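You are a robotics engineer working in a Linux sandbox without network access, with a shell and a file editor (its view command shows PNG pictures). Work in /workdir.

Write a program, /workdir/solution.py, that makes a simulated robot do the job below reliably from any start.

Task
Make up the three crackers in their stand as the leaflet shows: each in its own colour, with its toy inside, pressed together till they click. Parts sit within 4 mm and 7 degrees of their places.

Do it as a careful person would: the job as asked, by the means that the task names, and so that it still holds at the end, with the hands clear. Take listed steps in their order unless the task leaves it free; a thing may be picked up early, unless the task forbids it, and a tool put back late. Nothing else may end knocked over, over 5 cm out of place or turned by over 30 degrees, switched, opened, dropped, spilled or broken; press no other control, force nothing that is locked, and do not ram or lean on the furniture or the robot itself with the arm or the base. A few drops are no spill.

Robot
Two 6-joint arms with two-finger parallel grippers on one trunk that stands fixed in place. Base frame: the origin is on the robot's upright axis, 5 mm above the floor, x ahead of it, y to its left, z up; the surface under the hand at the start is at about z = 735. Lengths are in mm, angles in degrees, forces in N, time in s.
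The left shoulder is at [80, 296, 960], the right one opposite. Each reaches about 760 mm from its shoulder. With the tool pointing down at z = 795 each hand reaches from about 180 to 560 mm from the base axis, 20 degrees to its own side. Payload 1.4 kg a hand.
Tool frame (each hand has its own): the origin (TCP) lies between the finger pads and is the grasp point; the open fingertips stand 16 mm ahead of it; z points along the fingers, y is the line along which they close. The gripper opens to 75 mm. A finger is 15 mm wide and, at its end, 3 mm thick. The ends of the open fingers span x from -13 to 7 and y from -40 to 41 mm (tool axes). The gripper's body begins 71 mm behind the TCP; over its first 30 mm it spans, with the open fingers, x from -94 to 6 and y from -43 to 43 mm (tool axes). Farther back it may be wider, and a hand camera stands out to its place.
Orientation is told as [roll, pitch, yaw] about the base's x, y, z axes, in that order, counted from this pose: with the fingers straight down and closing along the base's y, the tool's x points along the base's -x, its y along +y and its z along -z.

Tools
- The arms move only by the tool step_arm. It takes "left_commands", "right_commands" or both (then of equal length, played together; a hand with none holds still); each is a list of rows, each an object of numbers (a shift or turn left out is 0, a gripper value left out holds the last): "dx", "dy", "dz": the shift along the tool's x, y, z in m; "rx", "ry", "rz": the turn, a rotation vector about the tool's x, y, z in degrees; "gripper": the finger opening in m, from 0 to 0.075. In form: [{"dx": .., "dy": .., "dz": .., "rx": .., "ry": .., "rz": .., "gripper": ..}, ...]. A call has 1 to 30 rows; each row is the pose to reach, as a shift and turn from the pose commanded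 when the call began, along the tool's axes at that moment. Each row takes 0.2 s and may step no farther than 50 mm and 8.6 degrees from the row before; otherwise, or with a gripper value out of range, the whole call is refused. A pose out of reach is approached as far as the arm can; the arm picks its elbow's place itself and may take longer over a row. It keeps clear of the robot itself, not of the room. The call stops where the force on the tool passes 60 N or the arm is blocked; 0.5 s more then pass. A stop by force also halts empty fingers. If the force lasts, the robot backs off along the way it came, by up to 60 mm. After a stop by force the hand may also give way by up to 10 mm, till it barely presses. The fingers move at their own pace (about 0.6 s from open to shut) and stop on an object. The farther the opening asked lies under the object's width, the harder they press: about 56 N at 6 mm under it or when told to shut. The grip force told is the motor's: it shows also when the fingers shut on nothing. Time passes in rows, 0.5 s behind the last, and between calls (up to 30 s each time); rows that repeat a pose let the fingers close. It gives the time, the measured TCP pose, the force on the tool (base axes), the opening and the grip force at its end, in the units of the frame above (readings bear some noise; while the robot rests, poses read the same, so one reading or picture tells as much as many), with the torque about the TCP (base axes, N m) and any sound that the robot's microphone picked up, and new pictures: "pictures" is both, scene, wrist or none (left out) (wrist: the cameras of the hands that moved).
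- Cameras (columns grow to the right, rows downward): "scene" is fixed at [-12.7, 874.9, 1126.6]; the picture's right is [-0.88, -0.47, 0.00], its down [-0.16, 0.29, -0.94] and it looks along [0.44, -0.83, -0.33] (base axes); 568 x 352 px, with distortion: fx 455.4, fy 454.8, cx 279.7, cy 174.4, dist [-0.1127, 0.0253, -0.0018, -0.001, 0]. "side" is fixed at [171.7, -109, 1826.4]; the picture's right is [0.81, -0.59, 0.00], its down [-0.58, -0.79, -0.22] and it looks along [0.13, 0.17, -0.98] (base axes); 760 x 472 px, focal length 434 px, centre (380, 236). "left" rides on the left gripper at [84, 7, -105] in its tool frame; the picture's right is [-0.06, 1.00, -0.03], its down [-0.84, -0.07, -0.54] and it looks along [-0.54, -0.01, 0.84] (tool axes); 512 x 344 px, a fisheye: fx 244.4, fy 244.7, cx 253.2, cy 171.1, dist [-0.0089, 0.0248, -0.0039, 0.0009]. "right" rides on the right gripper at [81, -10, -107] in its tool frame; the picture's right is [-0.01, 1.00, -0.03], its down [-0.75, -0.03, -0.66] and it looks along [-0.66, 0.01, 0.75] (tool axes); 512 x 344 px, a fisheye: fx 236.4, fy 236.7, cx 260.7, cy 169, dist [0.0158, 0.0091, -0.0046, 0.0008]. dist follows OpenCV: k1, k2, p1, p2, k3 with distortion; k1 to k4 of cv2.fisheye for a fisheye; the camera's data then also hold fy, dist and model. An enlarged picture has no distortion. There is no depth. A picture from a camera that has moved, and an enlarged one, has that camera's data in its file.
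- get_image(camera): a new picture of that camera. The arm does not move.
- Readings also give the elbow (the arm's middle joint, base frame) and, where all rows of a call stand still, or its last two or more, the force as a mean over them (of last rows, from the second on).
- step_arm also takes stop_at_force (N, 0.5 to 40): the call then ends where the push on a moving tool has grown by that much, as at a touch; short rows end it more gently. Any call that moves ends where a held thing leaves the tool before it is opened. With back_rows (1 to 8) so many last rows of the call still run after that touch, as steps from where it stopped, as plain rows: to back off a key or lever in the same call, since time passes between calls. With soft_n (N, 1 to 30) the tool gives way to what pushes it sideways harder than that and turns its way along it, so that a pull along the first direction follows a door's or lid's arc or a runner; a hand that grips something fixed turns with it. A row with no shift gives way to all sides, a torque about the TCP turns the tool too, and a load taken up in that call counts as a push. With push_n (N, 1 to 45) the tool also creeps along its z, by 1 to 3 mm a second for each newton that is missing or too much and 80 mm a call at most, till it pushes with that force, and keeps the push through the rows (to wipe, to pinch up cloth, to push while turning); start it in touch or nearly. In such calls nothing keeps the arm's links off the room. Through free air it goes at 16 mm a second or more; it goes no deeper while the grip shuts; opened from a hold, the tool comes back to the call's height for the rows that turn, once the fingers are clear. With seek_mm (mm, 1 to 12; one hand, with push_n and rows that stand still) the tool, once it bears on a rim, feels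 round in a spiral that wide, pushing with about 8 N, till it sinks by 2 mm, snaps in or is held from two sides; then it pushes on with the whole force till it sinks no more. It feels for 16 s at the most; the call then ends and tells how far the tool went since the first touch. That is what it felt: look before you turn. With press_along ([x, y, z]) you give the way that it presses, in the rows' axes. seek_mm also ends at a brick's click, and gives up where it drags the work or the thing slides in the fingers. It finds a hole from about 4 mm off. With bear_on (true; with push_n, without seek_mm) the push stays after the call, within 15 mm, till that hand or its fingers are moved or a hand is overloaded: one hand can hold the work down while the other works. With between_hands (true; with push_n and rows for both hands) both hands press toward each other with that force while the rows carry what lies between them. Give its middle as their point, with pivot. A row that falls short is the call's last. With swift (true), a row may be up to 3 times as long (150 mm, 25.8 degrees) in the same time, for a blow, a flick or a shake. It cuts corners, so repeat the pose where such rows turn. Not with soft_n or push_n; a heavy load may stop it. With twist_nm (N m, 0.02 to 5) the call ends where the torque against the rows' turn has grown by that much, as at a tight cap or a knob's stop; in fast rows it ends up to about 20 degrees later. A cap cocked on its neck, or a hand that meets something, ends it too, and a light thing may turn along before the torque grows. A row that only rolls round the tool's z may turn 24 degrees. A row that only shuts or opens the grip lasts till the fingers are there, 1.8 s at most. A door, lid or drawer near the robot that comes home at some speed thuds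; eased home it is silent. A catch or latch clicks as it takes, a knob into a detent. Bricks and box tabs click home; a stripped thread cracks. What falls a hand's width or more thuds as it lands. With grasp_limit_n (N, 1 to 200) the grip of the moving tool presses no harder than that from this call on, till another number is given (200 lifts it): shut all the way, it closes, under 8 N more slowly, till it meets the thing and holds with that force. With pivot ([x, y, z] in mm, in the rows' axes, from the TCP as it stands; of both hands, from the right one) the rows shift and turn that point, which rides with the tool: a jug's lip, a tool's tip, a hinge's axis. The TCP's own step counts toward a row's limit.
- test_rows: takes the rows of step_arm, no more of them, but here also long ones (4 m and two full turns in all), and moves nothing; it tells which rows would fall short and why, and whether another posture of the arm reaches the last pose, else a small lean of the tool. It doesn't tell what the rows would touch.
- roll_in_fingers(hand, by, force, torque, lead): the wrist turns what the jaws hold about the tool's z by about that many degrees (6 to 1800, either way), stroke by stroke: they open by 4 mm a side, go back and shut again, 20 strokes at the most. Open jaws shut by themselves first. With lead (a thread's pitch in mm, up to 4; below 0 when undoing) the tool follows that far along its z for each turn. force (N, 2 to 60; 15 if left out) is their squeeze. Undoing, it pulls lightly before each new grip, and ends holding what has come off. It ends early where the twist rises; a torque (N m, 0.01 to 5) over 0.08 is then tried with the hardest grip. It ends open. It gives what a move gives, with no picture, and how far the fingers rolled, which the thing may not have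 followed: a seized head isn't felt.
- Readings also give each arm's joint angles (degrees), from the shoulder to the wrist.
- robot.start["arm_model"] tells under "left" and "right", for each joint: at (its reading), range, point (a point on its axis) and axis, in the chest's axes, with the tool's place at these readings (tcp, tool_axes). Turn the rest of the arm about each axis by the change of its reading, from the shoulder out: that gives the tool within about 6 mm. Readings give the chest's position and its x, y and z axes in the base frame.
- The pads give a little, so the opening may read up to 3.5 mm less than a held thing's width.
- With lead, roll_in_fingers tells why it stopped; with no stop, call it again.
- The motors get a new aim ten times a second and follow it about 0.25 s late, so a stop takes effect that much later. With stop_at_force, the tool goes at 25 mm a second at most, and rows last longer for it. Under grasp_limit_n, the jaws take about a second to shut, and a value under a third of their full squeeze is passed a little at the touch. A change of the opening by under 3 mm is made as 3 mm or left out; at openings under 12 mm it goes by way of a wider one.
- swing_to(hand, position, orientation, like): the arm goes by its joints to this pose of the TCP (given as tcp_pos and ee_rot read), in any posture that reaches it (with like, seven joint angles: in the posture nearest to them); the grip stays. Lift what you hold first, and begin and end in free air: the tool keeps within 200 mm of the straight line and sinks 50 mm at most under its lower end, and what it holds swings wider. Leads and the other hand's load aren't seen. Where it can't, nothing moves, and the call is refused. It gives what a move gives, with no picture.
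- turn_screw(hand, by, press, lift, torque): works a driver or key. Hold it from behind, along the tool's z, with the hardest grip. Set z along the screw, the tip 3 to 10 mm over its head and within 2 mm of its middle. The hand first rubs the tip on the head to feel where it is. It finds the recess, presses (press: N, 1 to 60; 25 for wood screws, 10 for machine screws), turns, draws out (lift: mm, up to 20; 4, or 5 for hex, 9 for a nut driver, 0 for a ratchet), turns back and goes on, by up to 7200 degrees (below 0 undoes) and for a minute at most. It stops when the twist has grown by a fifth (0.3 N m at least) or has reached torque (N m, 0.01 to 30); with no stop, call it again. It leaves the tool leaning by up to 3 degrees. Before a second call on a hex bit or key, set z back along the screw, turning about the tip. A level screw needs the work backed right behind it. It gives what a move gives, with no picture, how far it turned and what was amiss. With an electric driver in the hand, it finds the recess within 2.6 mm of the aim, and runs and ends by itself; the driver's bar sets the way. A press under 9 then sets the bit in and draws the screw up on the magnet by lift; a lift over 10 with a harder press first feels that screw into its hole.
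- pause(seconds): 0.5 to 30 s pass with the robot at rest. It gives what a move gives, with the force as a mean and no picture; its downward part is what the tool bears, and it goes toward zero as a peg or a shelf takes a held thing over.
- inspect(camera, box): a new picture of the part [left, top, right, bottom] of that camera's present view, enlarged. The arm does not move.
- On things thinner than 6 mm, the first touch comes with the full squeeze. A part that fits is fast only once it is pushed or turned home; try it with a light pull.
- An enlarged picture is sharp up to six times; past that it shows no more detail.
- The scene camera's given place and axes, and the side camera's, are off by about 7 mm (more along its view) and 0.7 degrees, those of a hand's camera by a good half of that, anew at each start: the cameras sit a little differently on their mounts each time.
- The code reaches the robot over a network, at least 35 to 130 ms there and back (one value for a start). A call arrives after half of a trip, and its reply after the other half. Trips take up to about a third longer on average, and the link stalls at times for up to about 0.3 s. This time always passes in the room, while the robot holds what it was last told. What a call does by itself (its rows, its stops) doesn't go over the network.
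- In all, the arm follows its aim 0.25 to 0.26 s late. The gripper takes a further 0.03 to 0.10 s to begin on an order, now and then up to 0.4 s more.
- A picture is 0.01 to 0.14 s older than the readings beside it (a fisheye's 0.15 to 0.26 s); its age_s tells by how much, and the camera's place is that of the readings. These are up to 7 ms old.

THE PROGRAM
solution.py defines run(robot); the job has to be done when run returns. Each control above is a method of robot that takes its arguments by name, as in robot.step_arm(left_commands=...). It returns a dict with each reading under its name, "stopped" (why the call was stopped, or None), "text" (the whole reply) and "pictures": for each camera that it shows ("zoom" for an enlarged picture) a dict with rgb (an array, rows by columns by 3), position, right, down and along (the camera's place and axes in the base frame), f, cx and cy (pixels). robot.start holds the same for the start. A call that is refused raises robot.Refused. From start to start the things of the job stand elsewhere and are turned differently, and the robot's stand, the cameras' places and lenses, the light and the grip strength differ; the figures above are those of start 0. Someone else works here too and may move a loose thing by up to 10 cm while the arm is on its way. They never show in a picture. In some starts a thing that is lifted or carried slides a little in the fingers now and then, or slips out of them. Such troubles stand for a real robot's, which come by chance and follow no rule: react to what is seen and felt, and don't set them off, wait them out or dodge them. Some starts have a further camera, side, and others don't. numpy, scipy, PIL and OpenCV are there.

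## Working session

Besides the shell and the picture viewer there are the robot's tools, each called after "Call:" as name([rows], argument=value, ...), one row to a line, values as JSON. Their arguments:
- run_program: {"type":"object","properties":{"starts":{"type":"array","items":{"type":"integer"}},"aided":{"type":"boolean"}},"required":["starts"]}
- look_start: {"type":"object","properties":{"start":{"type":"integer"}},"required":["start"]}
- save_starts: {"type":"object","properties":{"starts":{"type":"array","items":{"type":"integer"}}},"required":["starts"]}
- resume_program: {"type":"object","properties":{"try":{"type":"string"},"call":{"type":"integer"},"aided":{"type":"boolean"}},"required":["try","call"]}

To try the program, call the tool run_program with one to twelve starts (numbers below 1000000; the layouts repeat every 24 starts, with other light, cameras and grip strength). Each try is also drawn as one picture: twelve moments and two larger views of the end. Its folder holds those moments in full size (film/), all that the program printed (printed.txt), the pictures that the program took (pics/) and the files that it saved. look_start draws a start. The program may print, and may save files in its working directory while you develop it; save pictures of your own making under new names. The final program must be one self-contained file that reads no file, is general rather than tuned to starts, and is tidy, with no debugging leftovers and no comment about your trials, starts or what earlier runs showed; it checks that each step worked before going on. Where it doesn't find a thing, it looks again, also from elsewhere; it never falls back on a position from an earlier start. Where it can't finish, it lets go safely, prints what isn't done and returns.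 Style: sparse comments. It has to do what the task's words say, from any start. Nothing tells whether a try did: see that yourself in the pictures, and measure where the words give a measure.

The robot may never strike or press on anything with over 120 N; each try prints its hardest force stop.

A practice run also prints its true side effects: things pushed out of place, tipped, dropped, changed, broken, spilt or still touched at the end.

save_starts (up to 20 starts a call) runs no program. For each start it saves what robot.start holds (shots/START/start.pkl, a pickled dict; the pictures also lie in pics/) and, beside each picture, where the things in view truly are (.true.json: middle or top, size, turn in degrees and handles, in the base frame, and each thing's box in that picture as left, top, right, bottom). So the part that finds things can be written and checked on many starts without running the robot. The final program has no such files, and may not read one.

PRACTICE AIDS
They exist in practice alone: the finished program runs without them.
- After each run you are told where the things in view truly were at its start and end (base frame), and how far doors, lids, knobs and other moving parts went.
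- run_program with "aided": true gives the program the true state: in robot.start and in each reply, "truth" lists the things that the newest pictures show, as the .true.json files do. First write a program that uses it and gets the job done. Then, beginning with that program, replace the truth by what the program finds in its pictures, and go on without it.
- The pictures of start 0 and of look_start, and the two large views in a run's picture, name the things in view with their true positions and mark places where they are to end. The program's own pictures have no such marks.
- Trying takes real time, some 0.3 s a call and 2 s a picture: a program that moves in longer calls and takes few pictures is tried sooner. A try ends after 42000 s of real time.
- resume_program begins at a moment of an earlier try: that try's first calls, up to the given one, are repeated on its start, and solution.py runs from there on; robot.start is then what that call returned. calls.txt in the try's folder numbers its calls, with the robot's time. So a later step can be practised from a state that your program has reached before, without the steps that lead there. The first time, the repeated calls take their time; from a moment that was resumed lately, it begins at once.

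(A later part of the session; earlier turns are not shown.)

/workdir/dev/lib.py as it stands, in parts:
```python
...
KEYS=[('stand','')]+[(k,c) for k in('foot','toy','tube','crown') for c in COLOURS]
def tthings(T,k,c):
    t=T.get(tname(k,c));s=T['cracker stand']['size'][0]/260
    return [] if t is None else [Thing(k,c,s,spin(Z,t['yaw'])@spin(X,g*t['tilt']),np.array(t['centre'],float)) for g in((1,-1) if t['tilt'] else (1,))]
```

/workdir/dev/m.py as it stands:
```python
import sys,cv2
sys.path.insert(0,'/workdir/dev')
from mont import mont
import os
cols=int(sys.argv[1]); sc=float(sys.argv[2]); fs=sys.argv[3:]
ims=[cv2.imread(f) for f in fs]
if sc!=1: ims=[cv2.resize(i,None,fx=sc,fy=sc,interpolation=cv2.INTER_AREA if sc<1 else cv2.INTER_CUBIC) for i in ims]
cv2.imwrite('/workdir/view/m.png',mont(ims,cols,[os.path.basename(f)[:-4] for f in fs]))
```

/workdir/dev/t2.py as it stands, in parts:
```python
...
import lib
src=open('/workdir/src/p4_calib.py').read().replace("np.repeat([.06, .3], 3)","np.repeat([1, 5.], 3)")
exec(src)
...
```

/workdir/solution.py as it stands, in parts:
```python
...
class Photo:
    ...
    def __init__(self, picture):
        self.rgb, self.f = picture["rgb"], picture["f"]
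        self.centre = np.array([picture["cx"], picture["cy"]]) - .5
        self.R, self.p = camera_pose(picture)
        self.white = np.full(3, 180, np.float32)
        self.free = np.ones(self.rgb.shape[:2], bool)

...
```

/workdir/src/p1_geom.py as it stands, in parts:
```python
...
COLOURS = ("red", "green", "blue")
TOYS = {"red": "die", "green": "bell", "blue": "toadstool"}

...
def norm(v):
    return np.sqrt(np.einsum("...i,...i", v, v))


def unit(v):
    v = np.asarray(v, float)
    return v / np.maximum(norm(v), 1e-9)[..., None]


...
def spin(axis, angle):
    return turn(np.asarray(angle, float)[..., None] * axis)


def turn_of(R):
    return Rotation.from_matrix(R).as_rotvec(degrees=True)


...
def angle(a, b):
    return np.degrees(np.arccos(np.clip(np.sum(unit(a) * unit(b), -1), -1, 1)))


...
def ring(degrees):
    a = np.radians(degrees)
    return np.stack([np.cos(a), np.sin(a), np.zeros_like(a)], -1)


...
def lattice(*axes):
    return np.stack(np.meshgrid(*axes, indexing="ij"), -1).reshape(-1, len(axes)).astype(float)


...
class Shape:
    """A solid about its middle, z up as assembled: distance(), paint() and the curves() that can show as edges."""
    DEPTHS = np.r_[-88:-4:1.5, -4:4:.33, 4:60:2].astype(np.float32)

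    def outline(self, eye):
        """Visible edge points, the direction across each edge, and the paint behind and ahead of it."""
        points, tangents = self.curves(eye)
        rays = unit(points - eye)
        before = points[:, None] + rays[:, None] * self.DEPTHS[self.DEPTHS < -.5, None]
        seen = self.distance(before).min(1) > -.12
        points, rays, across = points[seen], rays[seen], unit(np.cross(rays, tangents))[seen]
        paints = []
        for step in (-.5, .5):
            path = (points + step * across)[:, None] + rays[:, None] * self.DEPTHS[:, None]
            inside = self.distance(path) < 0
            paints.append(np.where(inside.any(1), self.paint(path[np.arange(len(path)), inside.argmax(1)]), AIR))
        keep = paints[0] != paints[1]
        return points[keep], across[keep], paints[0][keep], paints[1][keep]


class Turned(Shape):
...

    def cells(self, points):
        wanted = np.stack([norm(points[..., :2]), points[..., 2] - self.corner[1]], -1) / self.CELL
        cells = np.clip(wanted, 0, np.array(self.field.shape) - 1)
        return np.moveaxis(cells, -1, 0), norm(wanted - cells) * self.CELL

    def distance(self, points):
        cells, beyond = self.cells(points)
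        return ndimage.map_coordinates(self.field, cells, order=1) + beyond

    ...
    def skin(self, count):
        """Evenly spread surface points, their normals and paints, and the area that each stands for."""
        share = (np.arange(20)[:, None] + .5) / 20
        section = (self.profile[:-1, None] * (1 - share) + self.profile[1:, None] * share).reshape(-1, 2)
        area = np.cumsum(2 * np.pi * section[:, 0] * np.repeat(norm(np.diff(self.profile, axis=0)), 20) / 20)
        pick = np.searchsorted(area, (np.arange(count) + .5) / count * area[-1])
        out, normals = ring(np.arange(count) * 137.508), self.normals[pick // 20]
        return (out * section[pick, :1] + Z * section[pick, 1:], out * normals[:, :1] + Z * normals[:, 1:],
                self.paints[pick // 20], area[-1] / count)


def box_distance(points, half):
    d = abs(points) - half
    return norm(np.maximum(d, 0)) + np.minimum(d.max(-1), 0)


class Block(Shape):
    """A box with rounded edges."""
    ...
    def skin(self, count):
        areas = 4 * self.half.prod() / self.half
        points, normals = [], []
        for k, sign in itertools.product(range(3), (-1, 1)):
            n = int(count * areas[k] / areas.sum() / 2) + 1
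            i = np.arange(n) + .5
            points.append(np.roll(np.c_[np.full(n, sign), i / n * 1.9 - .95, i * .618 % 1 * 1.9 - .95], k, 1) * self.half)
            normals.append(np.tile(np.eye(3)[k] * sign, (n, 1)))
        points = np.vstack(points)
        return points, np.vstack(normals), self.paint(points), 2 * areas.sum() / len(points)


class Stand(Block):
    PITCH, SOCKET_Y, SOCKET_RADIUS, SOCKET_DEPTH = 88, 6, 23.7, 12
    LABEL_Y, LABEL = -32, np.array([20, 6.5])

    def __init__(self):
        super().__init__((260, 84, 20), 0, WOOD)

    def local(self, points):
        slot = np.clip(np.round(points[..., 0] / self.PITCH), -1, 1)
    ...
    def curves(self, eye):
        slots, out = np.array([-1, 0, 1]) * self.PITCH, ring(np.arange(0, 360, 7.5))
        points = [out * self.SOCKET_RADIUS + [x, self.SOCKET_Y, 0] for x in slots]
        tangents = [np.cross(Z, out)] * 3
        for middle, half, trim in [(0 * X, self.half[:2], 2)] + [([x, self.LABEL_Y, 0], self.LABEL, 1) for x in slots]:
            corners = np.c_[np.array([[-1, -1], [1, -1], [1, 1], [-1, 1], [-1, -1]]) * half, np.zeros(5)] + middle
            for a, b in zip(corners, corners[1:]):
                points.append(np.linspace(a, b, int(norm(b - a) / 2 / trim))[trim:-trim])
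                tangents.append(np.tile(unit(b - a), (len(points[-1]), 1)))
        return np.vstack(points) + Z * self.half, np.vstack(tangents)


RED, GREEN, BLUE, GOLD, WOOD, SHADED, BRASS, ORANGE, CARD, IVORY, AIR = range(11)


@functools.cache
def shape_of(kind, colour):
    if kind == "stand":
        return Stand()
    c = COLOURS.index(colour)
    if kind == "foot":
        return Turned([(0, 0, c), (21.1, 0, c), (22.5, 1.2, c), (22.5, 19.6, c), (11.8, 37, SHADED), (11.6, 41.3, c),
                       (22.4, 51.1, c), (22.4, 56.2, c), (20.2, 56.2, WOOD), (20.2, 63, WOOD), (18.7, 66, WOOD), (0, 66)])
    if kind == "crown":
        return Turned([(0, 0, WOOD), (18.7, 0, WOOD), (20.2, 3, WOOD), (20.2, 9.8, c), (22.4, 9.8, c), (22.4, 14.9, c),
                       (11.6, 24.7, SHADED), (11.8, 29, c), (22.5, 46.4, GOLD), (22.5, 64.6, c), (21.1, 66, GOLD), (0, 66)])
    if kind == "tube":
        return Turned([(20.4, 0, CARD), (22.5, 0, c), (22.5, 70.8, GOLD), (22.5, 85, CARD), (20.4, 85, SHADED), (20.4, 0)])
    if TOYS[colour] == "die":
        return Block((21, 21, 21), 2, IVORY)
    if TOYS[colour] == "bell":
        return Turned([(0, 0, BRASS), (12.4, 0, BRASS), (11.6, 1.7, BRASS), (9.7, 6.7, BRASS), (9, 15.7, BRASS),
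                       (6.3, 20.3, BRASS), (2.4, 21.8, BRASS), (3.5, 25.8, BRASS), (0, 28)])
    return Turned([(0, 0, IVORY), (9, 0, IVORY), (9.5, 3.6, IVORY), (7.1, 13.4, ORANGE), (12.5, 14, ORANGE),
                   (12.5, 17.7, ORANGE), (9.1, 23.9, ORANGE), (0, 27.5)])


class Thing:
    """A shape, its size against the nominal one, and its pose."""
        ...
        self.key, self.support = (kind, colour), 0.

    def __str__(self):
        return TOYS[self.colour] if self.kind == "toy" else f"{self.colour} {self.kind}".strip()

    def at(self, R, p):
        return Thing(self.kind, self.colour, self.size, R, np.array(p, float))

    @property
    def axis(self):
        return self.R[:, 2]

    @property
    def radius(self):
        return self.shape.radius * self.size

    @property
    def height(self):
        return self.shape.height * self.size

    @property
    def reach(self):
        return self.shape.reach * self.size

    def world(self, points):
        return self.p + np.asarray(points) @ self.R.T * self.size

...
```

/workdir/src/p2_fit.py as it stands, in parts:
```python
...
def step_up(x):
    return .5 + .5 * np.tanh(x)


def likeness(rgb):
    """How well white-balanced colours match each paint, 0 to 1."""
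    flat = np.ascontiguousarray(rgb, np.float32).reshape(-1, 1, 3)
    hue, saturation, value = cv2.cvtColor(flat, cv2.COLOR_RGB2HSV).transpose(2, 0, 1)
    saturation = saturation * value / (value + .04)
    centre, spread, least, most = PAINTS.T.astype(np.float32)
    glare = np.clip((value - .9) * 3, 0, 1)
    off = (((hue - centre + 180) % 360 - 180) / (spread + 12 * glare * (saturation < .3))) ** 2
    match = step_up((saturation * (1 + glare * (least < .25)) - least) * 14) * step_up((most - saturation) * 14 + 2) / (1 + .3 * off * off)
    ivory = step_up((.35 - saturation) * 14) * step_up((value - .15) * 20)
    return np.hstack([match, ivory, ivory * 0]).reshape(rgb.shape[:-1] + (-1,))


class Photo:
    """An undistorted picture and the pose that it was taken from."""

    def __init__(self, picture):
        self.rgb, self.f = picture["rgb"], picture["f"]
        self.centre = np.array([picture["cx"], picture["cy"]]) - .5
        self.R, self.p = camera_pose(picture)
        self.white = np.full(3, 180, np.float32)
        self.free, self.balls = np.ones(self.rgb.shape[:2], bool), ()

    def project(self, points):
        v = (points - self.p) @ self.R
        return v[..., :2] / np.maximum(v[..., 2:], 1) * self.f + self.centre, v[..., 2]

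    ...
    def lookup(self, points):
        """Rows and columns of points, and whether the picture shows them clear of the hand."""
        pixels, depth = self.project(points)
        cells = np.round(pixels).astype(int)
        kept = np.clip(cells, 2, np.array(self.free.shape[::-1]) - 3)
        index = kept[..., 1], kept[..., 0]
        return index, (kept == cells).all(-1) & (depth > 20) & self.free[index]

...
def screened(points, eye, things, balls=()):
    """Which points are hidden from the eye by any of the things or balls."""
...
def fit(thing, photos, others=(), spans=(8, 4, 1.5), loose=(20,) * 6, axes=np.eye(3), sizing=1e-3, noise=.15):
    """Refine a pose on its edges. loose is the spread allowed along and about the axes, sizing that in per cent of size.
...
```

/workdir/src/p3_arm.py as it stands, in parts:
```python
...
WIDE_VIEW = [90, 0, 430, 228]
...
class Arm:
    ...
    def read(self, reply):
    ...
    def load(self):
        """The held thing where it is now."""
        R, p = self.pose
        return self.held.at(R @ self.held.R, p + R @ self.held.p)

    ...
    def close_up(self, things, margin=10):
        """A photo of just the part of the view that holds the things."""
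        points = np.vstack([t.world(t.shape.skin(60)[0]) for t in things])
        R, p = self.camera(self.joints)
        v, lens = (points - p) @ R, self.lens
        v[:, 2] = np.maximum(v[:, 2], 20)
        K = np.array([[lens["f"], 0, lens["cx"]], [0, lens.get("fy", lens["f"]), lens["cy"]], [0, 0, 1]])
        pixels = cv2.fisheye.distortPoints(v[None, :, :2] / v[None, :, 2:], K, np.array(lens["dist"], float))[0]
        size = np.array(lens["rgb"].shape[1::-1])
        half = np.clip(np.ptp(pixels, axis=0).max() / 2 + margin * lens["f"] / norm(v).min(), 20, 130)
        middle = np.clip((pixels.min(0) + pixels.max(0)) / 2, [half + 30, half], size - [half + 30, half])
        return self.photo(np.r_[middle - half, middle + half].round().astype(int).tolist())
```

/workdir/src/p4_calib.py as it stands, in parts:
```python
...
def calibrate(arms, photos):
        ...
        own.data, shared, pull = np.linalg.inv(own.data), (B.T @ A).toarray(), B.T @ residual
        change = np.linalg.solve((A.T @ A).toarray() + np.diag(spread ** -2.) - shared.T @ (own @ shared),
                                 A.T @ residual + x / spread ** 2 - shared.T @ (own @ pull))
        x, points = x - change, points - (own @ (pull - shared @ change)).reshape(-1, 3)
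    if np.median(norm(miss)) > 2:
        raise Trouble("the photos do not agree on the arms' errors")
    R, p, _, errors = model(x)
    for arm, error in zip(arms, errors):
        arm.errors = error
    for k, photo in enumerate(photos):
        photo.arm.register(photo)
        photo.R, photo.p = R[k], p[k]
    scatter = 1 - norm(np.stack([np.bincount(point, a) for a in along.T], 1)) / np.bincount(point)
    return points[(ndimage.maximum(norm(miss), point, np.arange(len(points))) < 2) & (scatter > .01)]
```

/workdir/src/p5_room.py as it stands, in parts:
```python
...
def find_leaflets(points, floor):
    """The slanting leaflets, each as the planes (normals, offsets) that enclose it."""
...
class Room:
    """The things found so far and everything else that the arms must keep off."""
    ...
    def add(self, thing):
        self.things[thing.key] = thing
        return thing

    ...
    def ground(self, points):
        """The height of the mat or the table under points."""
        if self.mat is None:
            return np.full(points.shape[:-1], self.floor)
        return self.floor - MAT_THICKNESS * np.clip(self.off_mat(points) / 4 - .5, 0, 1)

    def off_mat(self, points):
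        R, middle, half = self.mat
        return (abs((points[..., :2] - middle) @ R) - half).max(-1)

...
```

View /workdir/view/m.png

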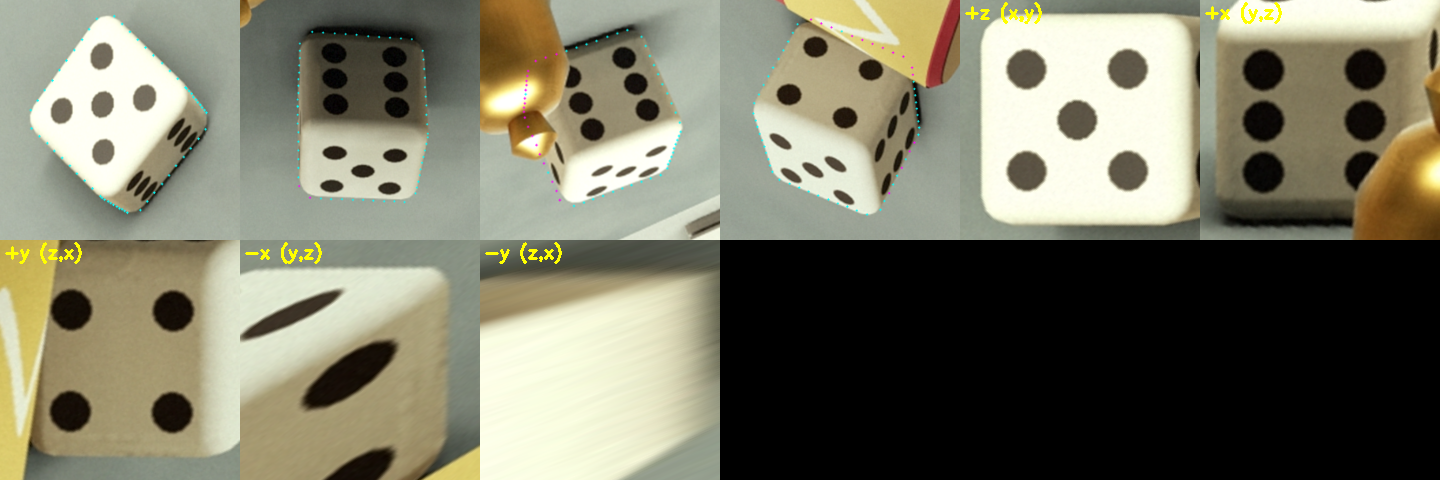

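```bash
cd /workdir/src && python3 - <<'E'
s=open('p1_geom.py').read()
s=s.replace('''class Stand(Block):''','''class Die(Block):
    PIP = 2

    def __init__(self):
        super().__init__((20.8,) * 3, 2, IVORY)
        four = lattice([-1, 1], [-1, 1]).tolist()
        faces = ((Z, X, Y, four + [(0, 0)]), (-Z, X, Y, [(-1, -1), (1, 1)]), (X, Y, Z, four + [(-1, 0), (1, 0)]),
                 (-X, Y, Z, [(0, 0)]), (Y, X, Z, four), (-Y, X, Z, [(-1, 1), (0, 0), (1, -1)]))
        pips = [(out * self.half + 5.05 * (i * a + j * b), a, b, out) for out, a, b, spots in faces for i, j in spots]
        self.pips, self.pip_axes = np.array(pips)[:, 0], np.array(pips)[:, 1:]

    def paint(self, points):
        return np.where(norm(points[:, None] - self.pips).min(1) < self.PIP, DARK, IVORY)

    def curves(self, eye):
        (points, tangents), facing = super().curves(eye), (self.pip_axes[:, 2] * unit(eye - self.pips)).sum(1) > .3
        out, along = (ring(np.arange(0, 360, 60) + quarter) @ self.pip_axes[facing] for quarter in (0, 90))
        return np.vstack([points, *(self.pips[facing, None] + self.PIP * out)]), np.vstack([tangents, *along])

    def skin(self, count):
        points, normals = super().skin(count)
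        return np.vstack([points, self.pips]), np.vstack([normals, self.pip_axes[:, 2]])


class Stand(Block):''')
s=s.replace("return Block((21, 21, 21), 2, IVORY)","return Die()").replace("CARD, IVORY, AIR = range(11)","CARD, IVORY, DARK, AIR = range(12)")
s=s.replace('"""Evenly spread surface points, their normals and paints, and the area that each stands for."""','"""Evenly spread surface points and their normals."""')
s=s.replace('''        return (out * section[pick, :1] + Z * section[pick, 1:], out * normals[:, :1] + Z * normals[:, 1:],
                self.paints[pick // 20], area[-1] / count)''','''        return out * section[pick, :1] + Z * section[pick, 1:], out * normals[:, :1] + Z * normals[:, 1:]''')
s=s.replace('''        points = np.vstack(points)
        return points, np.vstack(normals), self.paint(points), 2 * areas.sum() / len(points)''','''        return np.vstack(points), np.vstack(normals)''')
s=s.replace('''        return np.vstack(points) + Z * self.half, np.vstack(tangents)
''','''        return np.vstack(points) + Z * self.half, np.vstack(tangents)

    def skin(self, count):
        labels = lattice([-self.PITCH, 0, self.PITCH], [self.LABEL_Y], [0])[:, None] + lattice([-12, 0, 12], [-3, 3], [0])
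        top = lattice(np.linspace(-.97, .97, count // 8), np.linspace(-.92, .92, 4), [0]) * self.half
        points = np.vstack([top, *labels]) + Z * self.half
        return points, np.tile(Z, (len(points), 1))
''')
s=s.replace('''    def outline(self, eye):''','''    BEARINGS = unit(lattice(*[np.linspace(-1, 1, 6)] * 3))

    @functools.cached_property
    def aspects(self):
        """Surface points, their paints, and how squarely each is seen from each of the bearings."""
        points, normals = self.skin(100)
        paints = self.paint(points)
        paths = (points + normals)[:, None] + self.BEARINGS[:, None, None] * np.arange(2, 70, 3)[:, None]
        squareness = np.maximum(self.BEARINGS @ normals.T - .15, 0) * (self.distance(paths).min(2) > 0)
        keep = ~np.isin(paints, (SHADED, CARD))
        return points[keep], paints[keep], squareness[:, keep]

    def outline(self, eye):''').replace("np.float32)\n\n    BEARINGS","np.float32)\n    BEARINGS")
s=s.replace('''    def world(self, points):''','''    @property
    def surface(self):
        return self.world(self.shape.aspects[0])

    @property
    def stature(self):
        """The height of the middle above the lowest point."""
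        return self.shape.extent(-self.R[2]) * self.size

    def world(self, points):''')
s=s.replace('''    def cells(self, points):''','''    def extent(self, way):
        return (self.profile @ [norm(way[:2]), way[2]]).max()

    def cells(self, points):''')
s=s.replace('''    def distance(self, points):
        return box_distance(''','''    def extent(self, way):
        return (self.half - self.rounding) @ abs(way) + self.rounding

    def distance(self, points):
        return box_distance(''')
open('p1_geom.py','w').write(s)
s=open('p2_fit.py').read()
s=s.replace('''    ivory = step_up((.35 - saturation) * 14) * step_up((value - .15) * 20)
    return np.hstack([match, ivory, ivory * 0])''','''    ivory = step_up((.38 - saturation) * 14) * step_up((value - .13) * 20)
    return np.hstack([match, ivory, step_up((.8 - value) * 6), ivory * 0])''')
s=s.replace('''    def project(self''','''    @functools.cached_property
    def paints(self):
        """The likeness of each pixel to each paint, 0 to 255. Only small spots on ivory count as dark."""
        match = likeness(cv2.GaussianBlur(self.rgb, (0, 0), .7) / self.white)
        width = int(self.f / 90) * 2 + 3
        spotless = cv2.morphologyEx(self.rgb, cv2.MORPH_CLOSE, cv2.getStructuringElement(cv2.MORPH_ELLIPSE, (width, width)))
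        spots = np.clip((.9 - (self.rgb.max(2) + 8.) / (spotless.max(2) + 8.)) * 4, 0, 1)
        match[..., DARK] = spots * likeness(spotless / self.white)[..., IVORY] * (1 - match[..., :3].max(2))
        match[..., IVORY] *= 1 - spots
        return (match * 255).astype(np.uint8)

    def project(self''')
s=s.replace('''taken from."""
''','''taken from."""
    balls = ()
''').replace("self.free, self.balls = np.ones(self.rgb.shape[:2], bool), ()","self.free = np.ones(self.rgb.shape[:2], bool)")
s+='''

def find_white(photos):
    """One camera's colour for white, from the pale parts of the table."""
    spots = lattice(np.arange(280, 700, 12), np.arange(-600, 600, 12), [745])
    colours = np.vstack([photo.rgb[index][shown] for photo in photos for index, shown in [photo.lookup(spots)]]) + 1.
    tints = colours / np.median(colours / colours.mean(1)[:, None], 0)
    pale = colours[tints.min(1) > .8 * tints.max(1)]
    sound = pale[pale.max(1) <= max(248, np.median(pale.max(1)))]
    white = sound[sound.mean(1) >= np.percentile(sound.mean(1), 65)].mean(0)
    return np.float32(white / white.mean() * np.percentile(pale.mean(1), 85))
'''
open('p2_fit.py','w').write(s)
s=open('p3_arm.py').read().replace("t.world(t.shape.skin(60)[0]) for t in things","thing.surface for thing in things");open('p3_arm.py','w').write(s)
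s=open('p4_calib.py').read().replace("        arm.errors = error\n","        arm.errors, arm.white = error, find_white([photo for photo in photos if photo.arm is arm])\n");open('p4_calib.py','w').write(s)
E
cat > p6_find.py <<'E'


# ---------------------------------------------------------------- finding things

CELL = 5
TABLE = lattice(np.arange(130, 860, CELL), np.arange(-760, 760, CELL), [0]).reshape(-1, 1520 // CELL, 3)
CUBE_TURNS = Rotation.create_group("O").as_matrix()


def best_views(photos, point, count, others=()):
    worth = np.array([photo.lookup(point + 12 * ring(np.arange(0, 360, 90)))[1].mean() * photo.f / norm(point - photo.p)
                      * (1.1 - screened(point[None], photo.p, others, photo.balls)[0]) for photo in photos])
    return [photos[k] for k in np.argsort(-worth)[:count] if worth[k] > 0]


def agreement(thing, places, photos):
    """How well the photos show the thing's paints, were it at each of these places."""
    points, paints, squareness = thing.shape.aspects
    offsets, kinds = points @ thing.R.T * thing.size, paints[:, None] == np.unique(paints)
    hits, total = np.zeros((2, len(places), kinds.shape[1])) + [[[0]], [[1e-9]]]
    for photo in photos:
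        weight = squareness[(Shape.BEARINGS @ thing.local(photo.p)).argmax()]
        k = np.flatnonzero(weight)
        index, shown = photo.lookup(places[:, None] + offsets[k])
        hits += (photo.paints[index + (paints[k],)] * (shown * weight[k])) @ kinds[k] / 255
        total += (shown * weight[k]) @ kinds[k]
    return np.exp((np.log(hits / total + .03) * total ** .4).sum(1) / (total ** .4).sum(1))


def seeds(room, thing, photos, count):
    """The places where the photos best agree on the thing's main paint."""
    paint = {"stand": WOOD, "die": DARK, "bell": BRASS, "toadstool": ORANGE}.get(str(thing))
    paint = COLOURS.index(thing.colour) if paint is None else paint
    points = TABLE + Z * (room.ground(TABLE)[..., None] + (18 if thing.kind in ("toy", "stand") else 25))
    hits, total = np.zeros((2,) + TABLE.shape[:2])
    for photo in photos:
        index, shown = photo.lookup(points)
        weight = shown * (300 / norm(points - photo.p)) ** 3
        hits += cv2.blur(photo.paints[..., paint], (7, 7))[index] * weight / 255
        total += weight
    share = hits / (total + .1)
    for normals, offsets in room.leaflets:
        share[(points @ normals.T - offsets).max(-1) < 6] = 0
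    for other in room.others(thing):
        near = norm(points - other.p) < other.reach + 10
        share[near] *= other.bulk(points[near]) > 3
    width = thing.radius / CELL
    share = ndimage.gaussian_filter(share, .5 * width) - (thing.kind == "toy") * ndimage.gaussian_filter(share, 1.5 * width)
    peaks = (share == ndimage.maximum_filter(share, 7)) & (share > .02)
    return points[peaks][np.argsort(-share[peaks])[:count]]


def resting_turns(thing):
    if thing.kind == "stand":
        return spin(Z, np.arange(0, 360, 8))
    if str(thing) == "die":
        return spin(Z, np.arange(0, 90, 15))
    tilt = {"toadstool": 76, "bell": 100}.get(str(thing), 90)
    return np.vstack([spin(X, [0, 180]), spin(Z, np.arange(0, 360, 20)) @ spin(X, tilt), spin(Z, np.arange(0, 360, 45)) @ spin(X, 45)])


def read_die(die, photos):
    """The same die, turned so that its pips match the photos."""
    return max((die.at(die.R @ R, die.p) for R in CUBE_TURNS), key=lambda trial: pip_match(trial, photos))


def pip_match(die, photos):
    pips, axes, score = die.shape.pips, die.shape.pip_axes, 0
    samples = die.world(pips[:, None] + np.vstack([0 * X, 3.5 * ring(np.arange(45, 360, 90))]) @ axes)
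    for photo in photos:
        grey = photo.colours(photo.project(samples)[0]).max(2) + .03
        facing = np.maximum((axes[:, 2] * unit(die.local(photo.p) - pips)).sum(1) - .2, 0) * photo.lookup(samples[:, 0])[1]
        score += facing @ np.clip(.78 - grey[:, 0] / np.median(grey[:, 1:], 1), -.2, .2) * photo.f / norm(photo.p - die.p)
    return score


def candidates(room, thing, photos, count):
    """Likely poses of a thing, each with its merit."""
    guesses, others = [], room.others(thing)
    step = 2 if str(thing) == "die" else thing.radius / (4 if thing.kind == "stand" else 3)
    grid = lattice(*[np.arange(-4, 5) * step] * 2, [-9, 9] if thing.kind == "stand" else [0])
    for seed in seeds(room, thing, photos, 3 * count):
        views = best_views(photos, seed, 5, others)
        for R in resting_turns(thing) if views else ():
            trial, places = thing.at(R, seed), seed + grid
            places[:, 2] = room.ground(places) + trial.stature + grid[:, 2]
            scores = agreement(trial, places, views)
            guesses.append((scores.max(), trial.at(R, places[scores.argmax()])))
    tried, found = [], []
    for _, guess in sorted(guesses, key=lambda pair: -pair[0]):
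        near = [t for t in tried if norm(t.p - guess.p) < guess.radius]
        if len(tried) < count and len(near) < 2 and all(norm(turn_of(t.R @ guess.R.T)) > 60 for t in near):
            tried.append(guess)
            found.append(judge(guess, photos, others))
    return sorted(found, key=lambda t: -t.merit)


def judge(guess, photos, others):
    """Fit a guess to wide photos and rate it."""
    views = best_views(photos, guess.p, 5, others)
    if not views:
        return guess.at(guess.R, guess.p)
    stand, noise = guess.kind == "stand", max(.2, .3 * norm(views[0].p - guess.p) / views[0].f)
    if str(guess) == "die":
        guess = read_die(fit(read_die(guess, views), views, others, (4,), noise=noise), views)
    spans = (25, 12, 6, 3) if stand else (6, 3) if guess.kind == "toy" else (12, 6, 3)
    thing = fit(guess, views, others, spans, sizing=5 if stand else 1e-3, noise=noise)
    thing.merit = thing.support * agreement(thing, thing.p[None], views)[0]
    return thing


def overlap(a, b):
    return norm(a.p - b.p) < a.reach + b.reach and min(a.bulk(b.surface).min(), b.bulk(a.surface).min(), a.bulk(b.p[None])[0]) < -5


def find(room, keys, photos, count=4):
    """Look for things in wide photos, and add to the room those that show clearly."""
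    pool = [t for key in keys for t in candidates(room, Thing(*key, room.size), photos, count)]
    found = []
    for thing in sorted(pool, key=lambda t: -t.merit):
        lift = thing.p[2] - thing.stature - room.floor
        if (thing.merit > .2 and thing.key not in found and (thing.kind == "stand" or -15 < lift < 28)
                and not any(overlap(thing, other) for other in room.others(thing))):
            found.append(room.add(thing).key)


def find_mat(room, photos):
    """The axes, middle and half size of the mat that the stand is on."""
    points = TABLE + Z * room.floor
    views = np.array([np.where((shown & (norm(points - photo.p) < 650))[..., None], photo.rgb[index] / photo.white, np.nan)
                      for photo in photos for index, shown in [photo.lookup(points)]])
    views[0][np.isnan(views).all(0)] = 0
    top = np.nanmedian(views, 0)
    grey, pale = top.mean(2), top.min(2) > .65 * top.max(2)
    around = abs(room.things["stand", ""].distance(points) - 30) < 15
    dark = ndimage.binary_opening(pale & (grey > .2) & (grey < (np.percentile(grey[around], 40) + .9) / 2), iterations=2)
    for thing in room.things.values():
        dark |= (thing.bulk(points + Z * 15) < 25) & ndimage.binary_closing(dark, iterations=16)
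    labels = ndimage.label(dark)[0]
    cells = TABLE[labels == np.bincount(labels[around], minlength=2)[1:].argmax() + 1]
    if len(cells) < 1000:
        return None
    _, _, slant = cv2.minAreaRect(cells[:, :2].astype(np.float32))
    boxes = [(R, np.percentile(cells[:, :2] @ R, [1, 99], 0)) for R in spin(Z, slant + np.arange(-8, 8, .5))[:, :2, :2]]
    R, box = min(boxes, key=lambda pair: np.ptp(pair[1], axis=0).prod())
    return R, R @ box.mean(0), np.ptp(box, axis=0) * .51


def find_clutter(room, photos):
    """Points above the table that look coloured in nearly every photo and belong to no known thing."""
    points = (TABLE[:, :, None] + Z * (room.floor + np.arange(0, 70, 6)[:, None])).reshape(-1, 3)
    things = list(room.things.values())
    for exact in (False, True):
        hits, total = np.zeros((2, len(points)))
        for photo in photos:
            index, shown = photo.lookup(points)
            if exact:
                shown[shown] = ~screened(photo.p + 1.5 * (points[shown] - photo.p), photo.p, things)
            hits += shown & (photo.paints[..., :IVORY].max(2) > 150)[index]
            total += shown
        points = points[(hits >= 3) & (hits > .8 * total)]
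        for thing in things:
            points = points[thing.bulk(points) > 6]
    return cKDTree(points) if len(points) else None
E
python3 - <<'E'
s=open('p1_geom.py').read()
s+='''
    def bulk(self, points):
        """The distance to the thing, taking a tube as solid."""
        if self.kind != "tube":
            return self.distance(points)
        local = self.local(points) * self.size
        return box_distance(np.stack([norm(local[..., :2]), local[..., 2]], -1), np.array([self.radius, self.height / 2]))
'''
open('p1_geom.py','w').write(s)
E
cd ../dev; cat > t_find.py <<'E'
from lib import *
for s in map(int,sys.argv[1:]):
    arms,P,T,pts=pickle.load(open(f'/tmp/c{s}.pkl','rb'));R,t=pickle.load(open(f'/tmp/al{s}.pkl','rb'));W=[p for p in P if p.box==WIDE_VIEW];t0=time.time()
    for a in arms:a.white=find_white([p for p in W if p.arm is a])
    for p in P:p.white=p.arm.white
    room=Room(arms);room.leaflets=find_leaflets(pts,room.floor);find(room,KEYS[:1],W)
    st=room.things['stand',''];room.size=st.size;room.floor=st.p[2]-st.height/2;room.mat=find_mat(room,W);t1=time.time()
    find(room,[k for k in KEYS[1:] if k[0]!='toy'],W);t2=time.time();room.mat=find_mat(room,W);find(room,KEYS[4:7],W);t3=time.time();room.clutter=find_clutter(room,W);out=[]
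    for k in KEYS:
        f=room.things.get(k);tt=tthings(T,*k)
        if f is None:out.append(f'MISS{k}');continue
        if not tt:out.append('?%.2f'%f.merit);continue
        e=norm(R@f.p+t-tt[0].p);a=min(norm(turn_of(f.R@x.R.T)) if str(f) in('die','stand') else angle(f.axis,x.axis) for x in tt)
        out.append('%.2f'%f.merit+(f'BAD({f} {e:.0f}mm {a:.0f}d)' if e>2.5 or a>6 else ''))
    b=T['cracker board'];print(s,'%.0f+%.0f+%.0f+%.0fs'%(t1-t0,t2-t1,t3-t2,time.time()-t3),' '.join(out),'| mat',(room.mat[1]+(R@st.p+t-st.p)[:2]-b['centre'][:2]).round(),(np.sort(room.mat[2]*2)[::-1]-b['size'][:2]).round(),len(room.leaflets),flush=True)
    points=TABLE+Z*(room.floor+15);V=np.array([np.where((sh&(norm(points-p.p)<600))[...,None],p.rgb[i]/p.white,np.nan) for p in W for i,sh in[p.lookup(points)]]);V[0][np.isnan(V).all(0)]=0
    im=np.clip(np.nanmedian(V,0)*200,0,255).astype(np.uint8)
    if room.clutter:c=((room.clutter.data-TABLE[0,0])[:,:2]/CELL).round().astype(int);im[c[:,0],c[:,1]]=255,0,255
    im[abs(room.off_mat(points))<2.6]=0,255,255
    for n,o in room.leaflets:im[abs((points@n.T-o).max(-1))<2.6]=255,0,0
    cv2.imwrite(f'/tmp/top{s}.png',im[::-1,::-1,::-1])
E
(python3 t_find.py 0 1 2 3 5 6 > /tmp/a.txt & python3 t_find.py 7 8 9 10 11 36 >/tmp/b.txt; wait); cat /tmp/a.txt /tmp/b.txt; python3 m.py 3 1.7 /tmp/top*.png
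```

```text
0 5+14+3+2s 0.77 0.51 0.46 0.59BAD(blue foot 0mm 13d) 0.25BAD(die 393mm 152d) 0.56BAD(bell 294mm 43d) 0.50BAD(toadstool 3mm 66d) 0.57 0.38 0.51 0.24 0.21 0.23 | mat [-6. -4.] [1. 6.] 1
1 6+13+3+1s 0.51 0.59 0.35 0.33 0.29BAD(die 479mm 167d) 0.70BAD(bell 346mm 58d) 0.33BAD(toadstool 2mm 61d) 0.62 MISS('tube', 'green') 0.32 0.31 0.36 0.23 | mat [-2.  5.] [4. 3.] 1
2 6+13+3+1s 0.55 0.64 0.38 0.45 0.29BAD(die 626mm 108d) 0.59BAD(bell 218mm 95d) 0.43BAD(toadstool 1mm 39d) 0.73 0.35 0.28 0.51BAD(red crown 1mm 78d) 0.36 0.26 | mat [-4.  1.] [-3.  2.] 1
3 6+14+3+1s 0.75 0.47 0.40 0.56 0.73 0.68BAD(bell 328mm 46d) 0.43BAD(toadstool 3mm 55d) 0.55 0.35 0.58 0.56 0.50BAD(green crown 1mm 44d) 0.44 | mat [  28. -164.] [341.  88.] 1
5 7+15+3+2s 0.55 0.68 0.42 0.48 MISS('toy', 'red') 0.62BAD(bell 383mm 58d) 0.40BAD(toadstool 2mm 38d) 0.57 0.31 0.35 0.39 0.26 0.22 | mat [-96.  -3.] [ 25. 191.] 1
6 6+14+3+2s 0.76 0.52 0.50 0.45 0.36BAD(die 560mm 95d) 0.61BAD(bell 378mm 121d) 0.49BAD(toadstool 2mm 47d) 0.61 0.51 0.50 0.49 0.48 0.41 | mat [-2.  5.] [ 4. -2.] 1
7 6+14+3+1s 0.73 0.67 0.47 0.37 0.33BAD(die 583mm 151d) 0.63BAD(bell 426mm 52d) 0.49BAD(toadstool 1mm 33d) 0.45 0.57 0.35 0.56 0.47 0.27 | mat [-6. -5.] [-5.  6.] 1
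8 6+13+3+2s 0.66 0.82BAD(red foot 0mm 57d) 0.40 0.45 0.39BAD(die 569mm 163d) 0.66BAD(bell 274mm 87d) 0.39BAD(toadstool 12mm 62d) 0.74 0.50 0.53 0.47 0.30 MISS('crown', 'blue') | mat [140.  15.] [-10. 296.] 2
9 6+14+3+2s 0.52 0.46 0.42 0.34 MISS('toy', 'red') 0.44BAD(bell 467mm 28d) 0.21BAD(toadstool 158mm 12d) 0.62 0.49 0.48 0.34 0.21 MISS('crown', 'blue') | mat [-4. -1.] [-3.  6.] 1
10 7+13+3+2s 0.78 0.69 0.49 0.62 0.83 0.61BAD(bell 406mm 105d) 0.38BAD(toadstool 3mm 40d) 0.63 0.45 0.59 0.46 0.37 0.36 | mat [-24.  59.] [ 63. 100.] 1
11 6+14+3+1s 0.62 0.60 0.52 0.45 0.36BAD(die 6mm 111d) 0.66BAD(bell 457mm 27d) 0.37BAD(toadstool 1mm 40d) 0.46 0.38 0.38 0.36 0.28 MISS('crown', 'blue') | mat [ 0. 16.] [27.  1.] 1
36 6+13+3+1s 0.89 0.81 0.49 0.34 0.23BAD(die 5mm 176d) 0.48BAD(bell 428mm 37d) 0.32BAD(toadstool 3mm 58d) 0.61 0.59 0.51 0.42BAD(red crown 1mm 47d) 0.23 0.42 | mat [ 3. 16.] [22.  2.] 1
```

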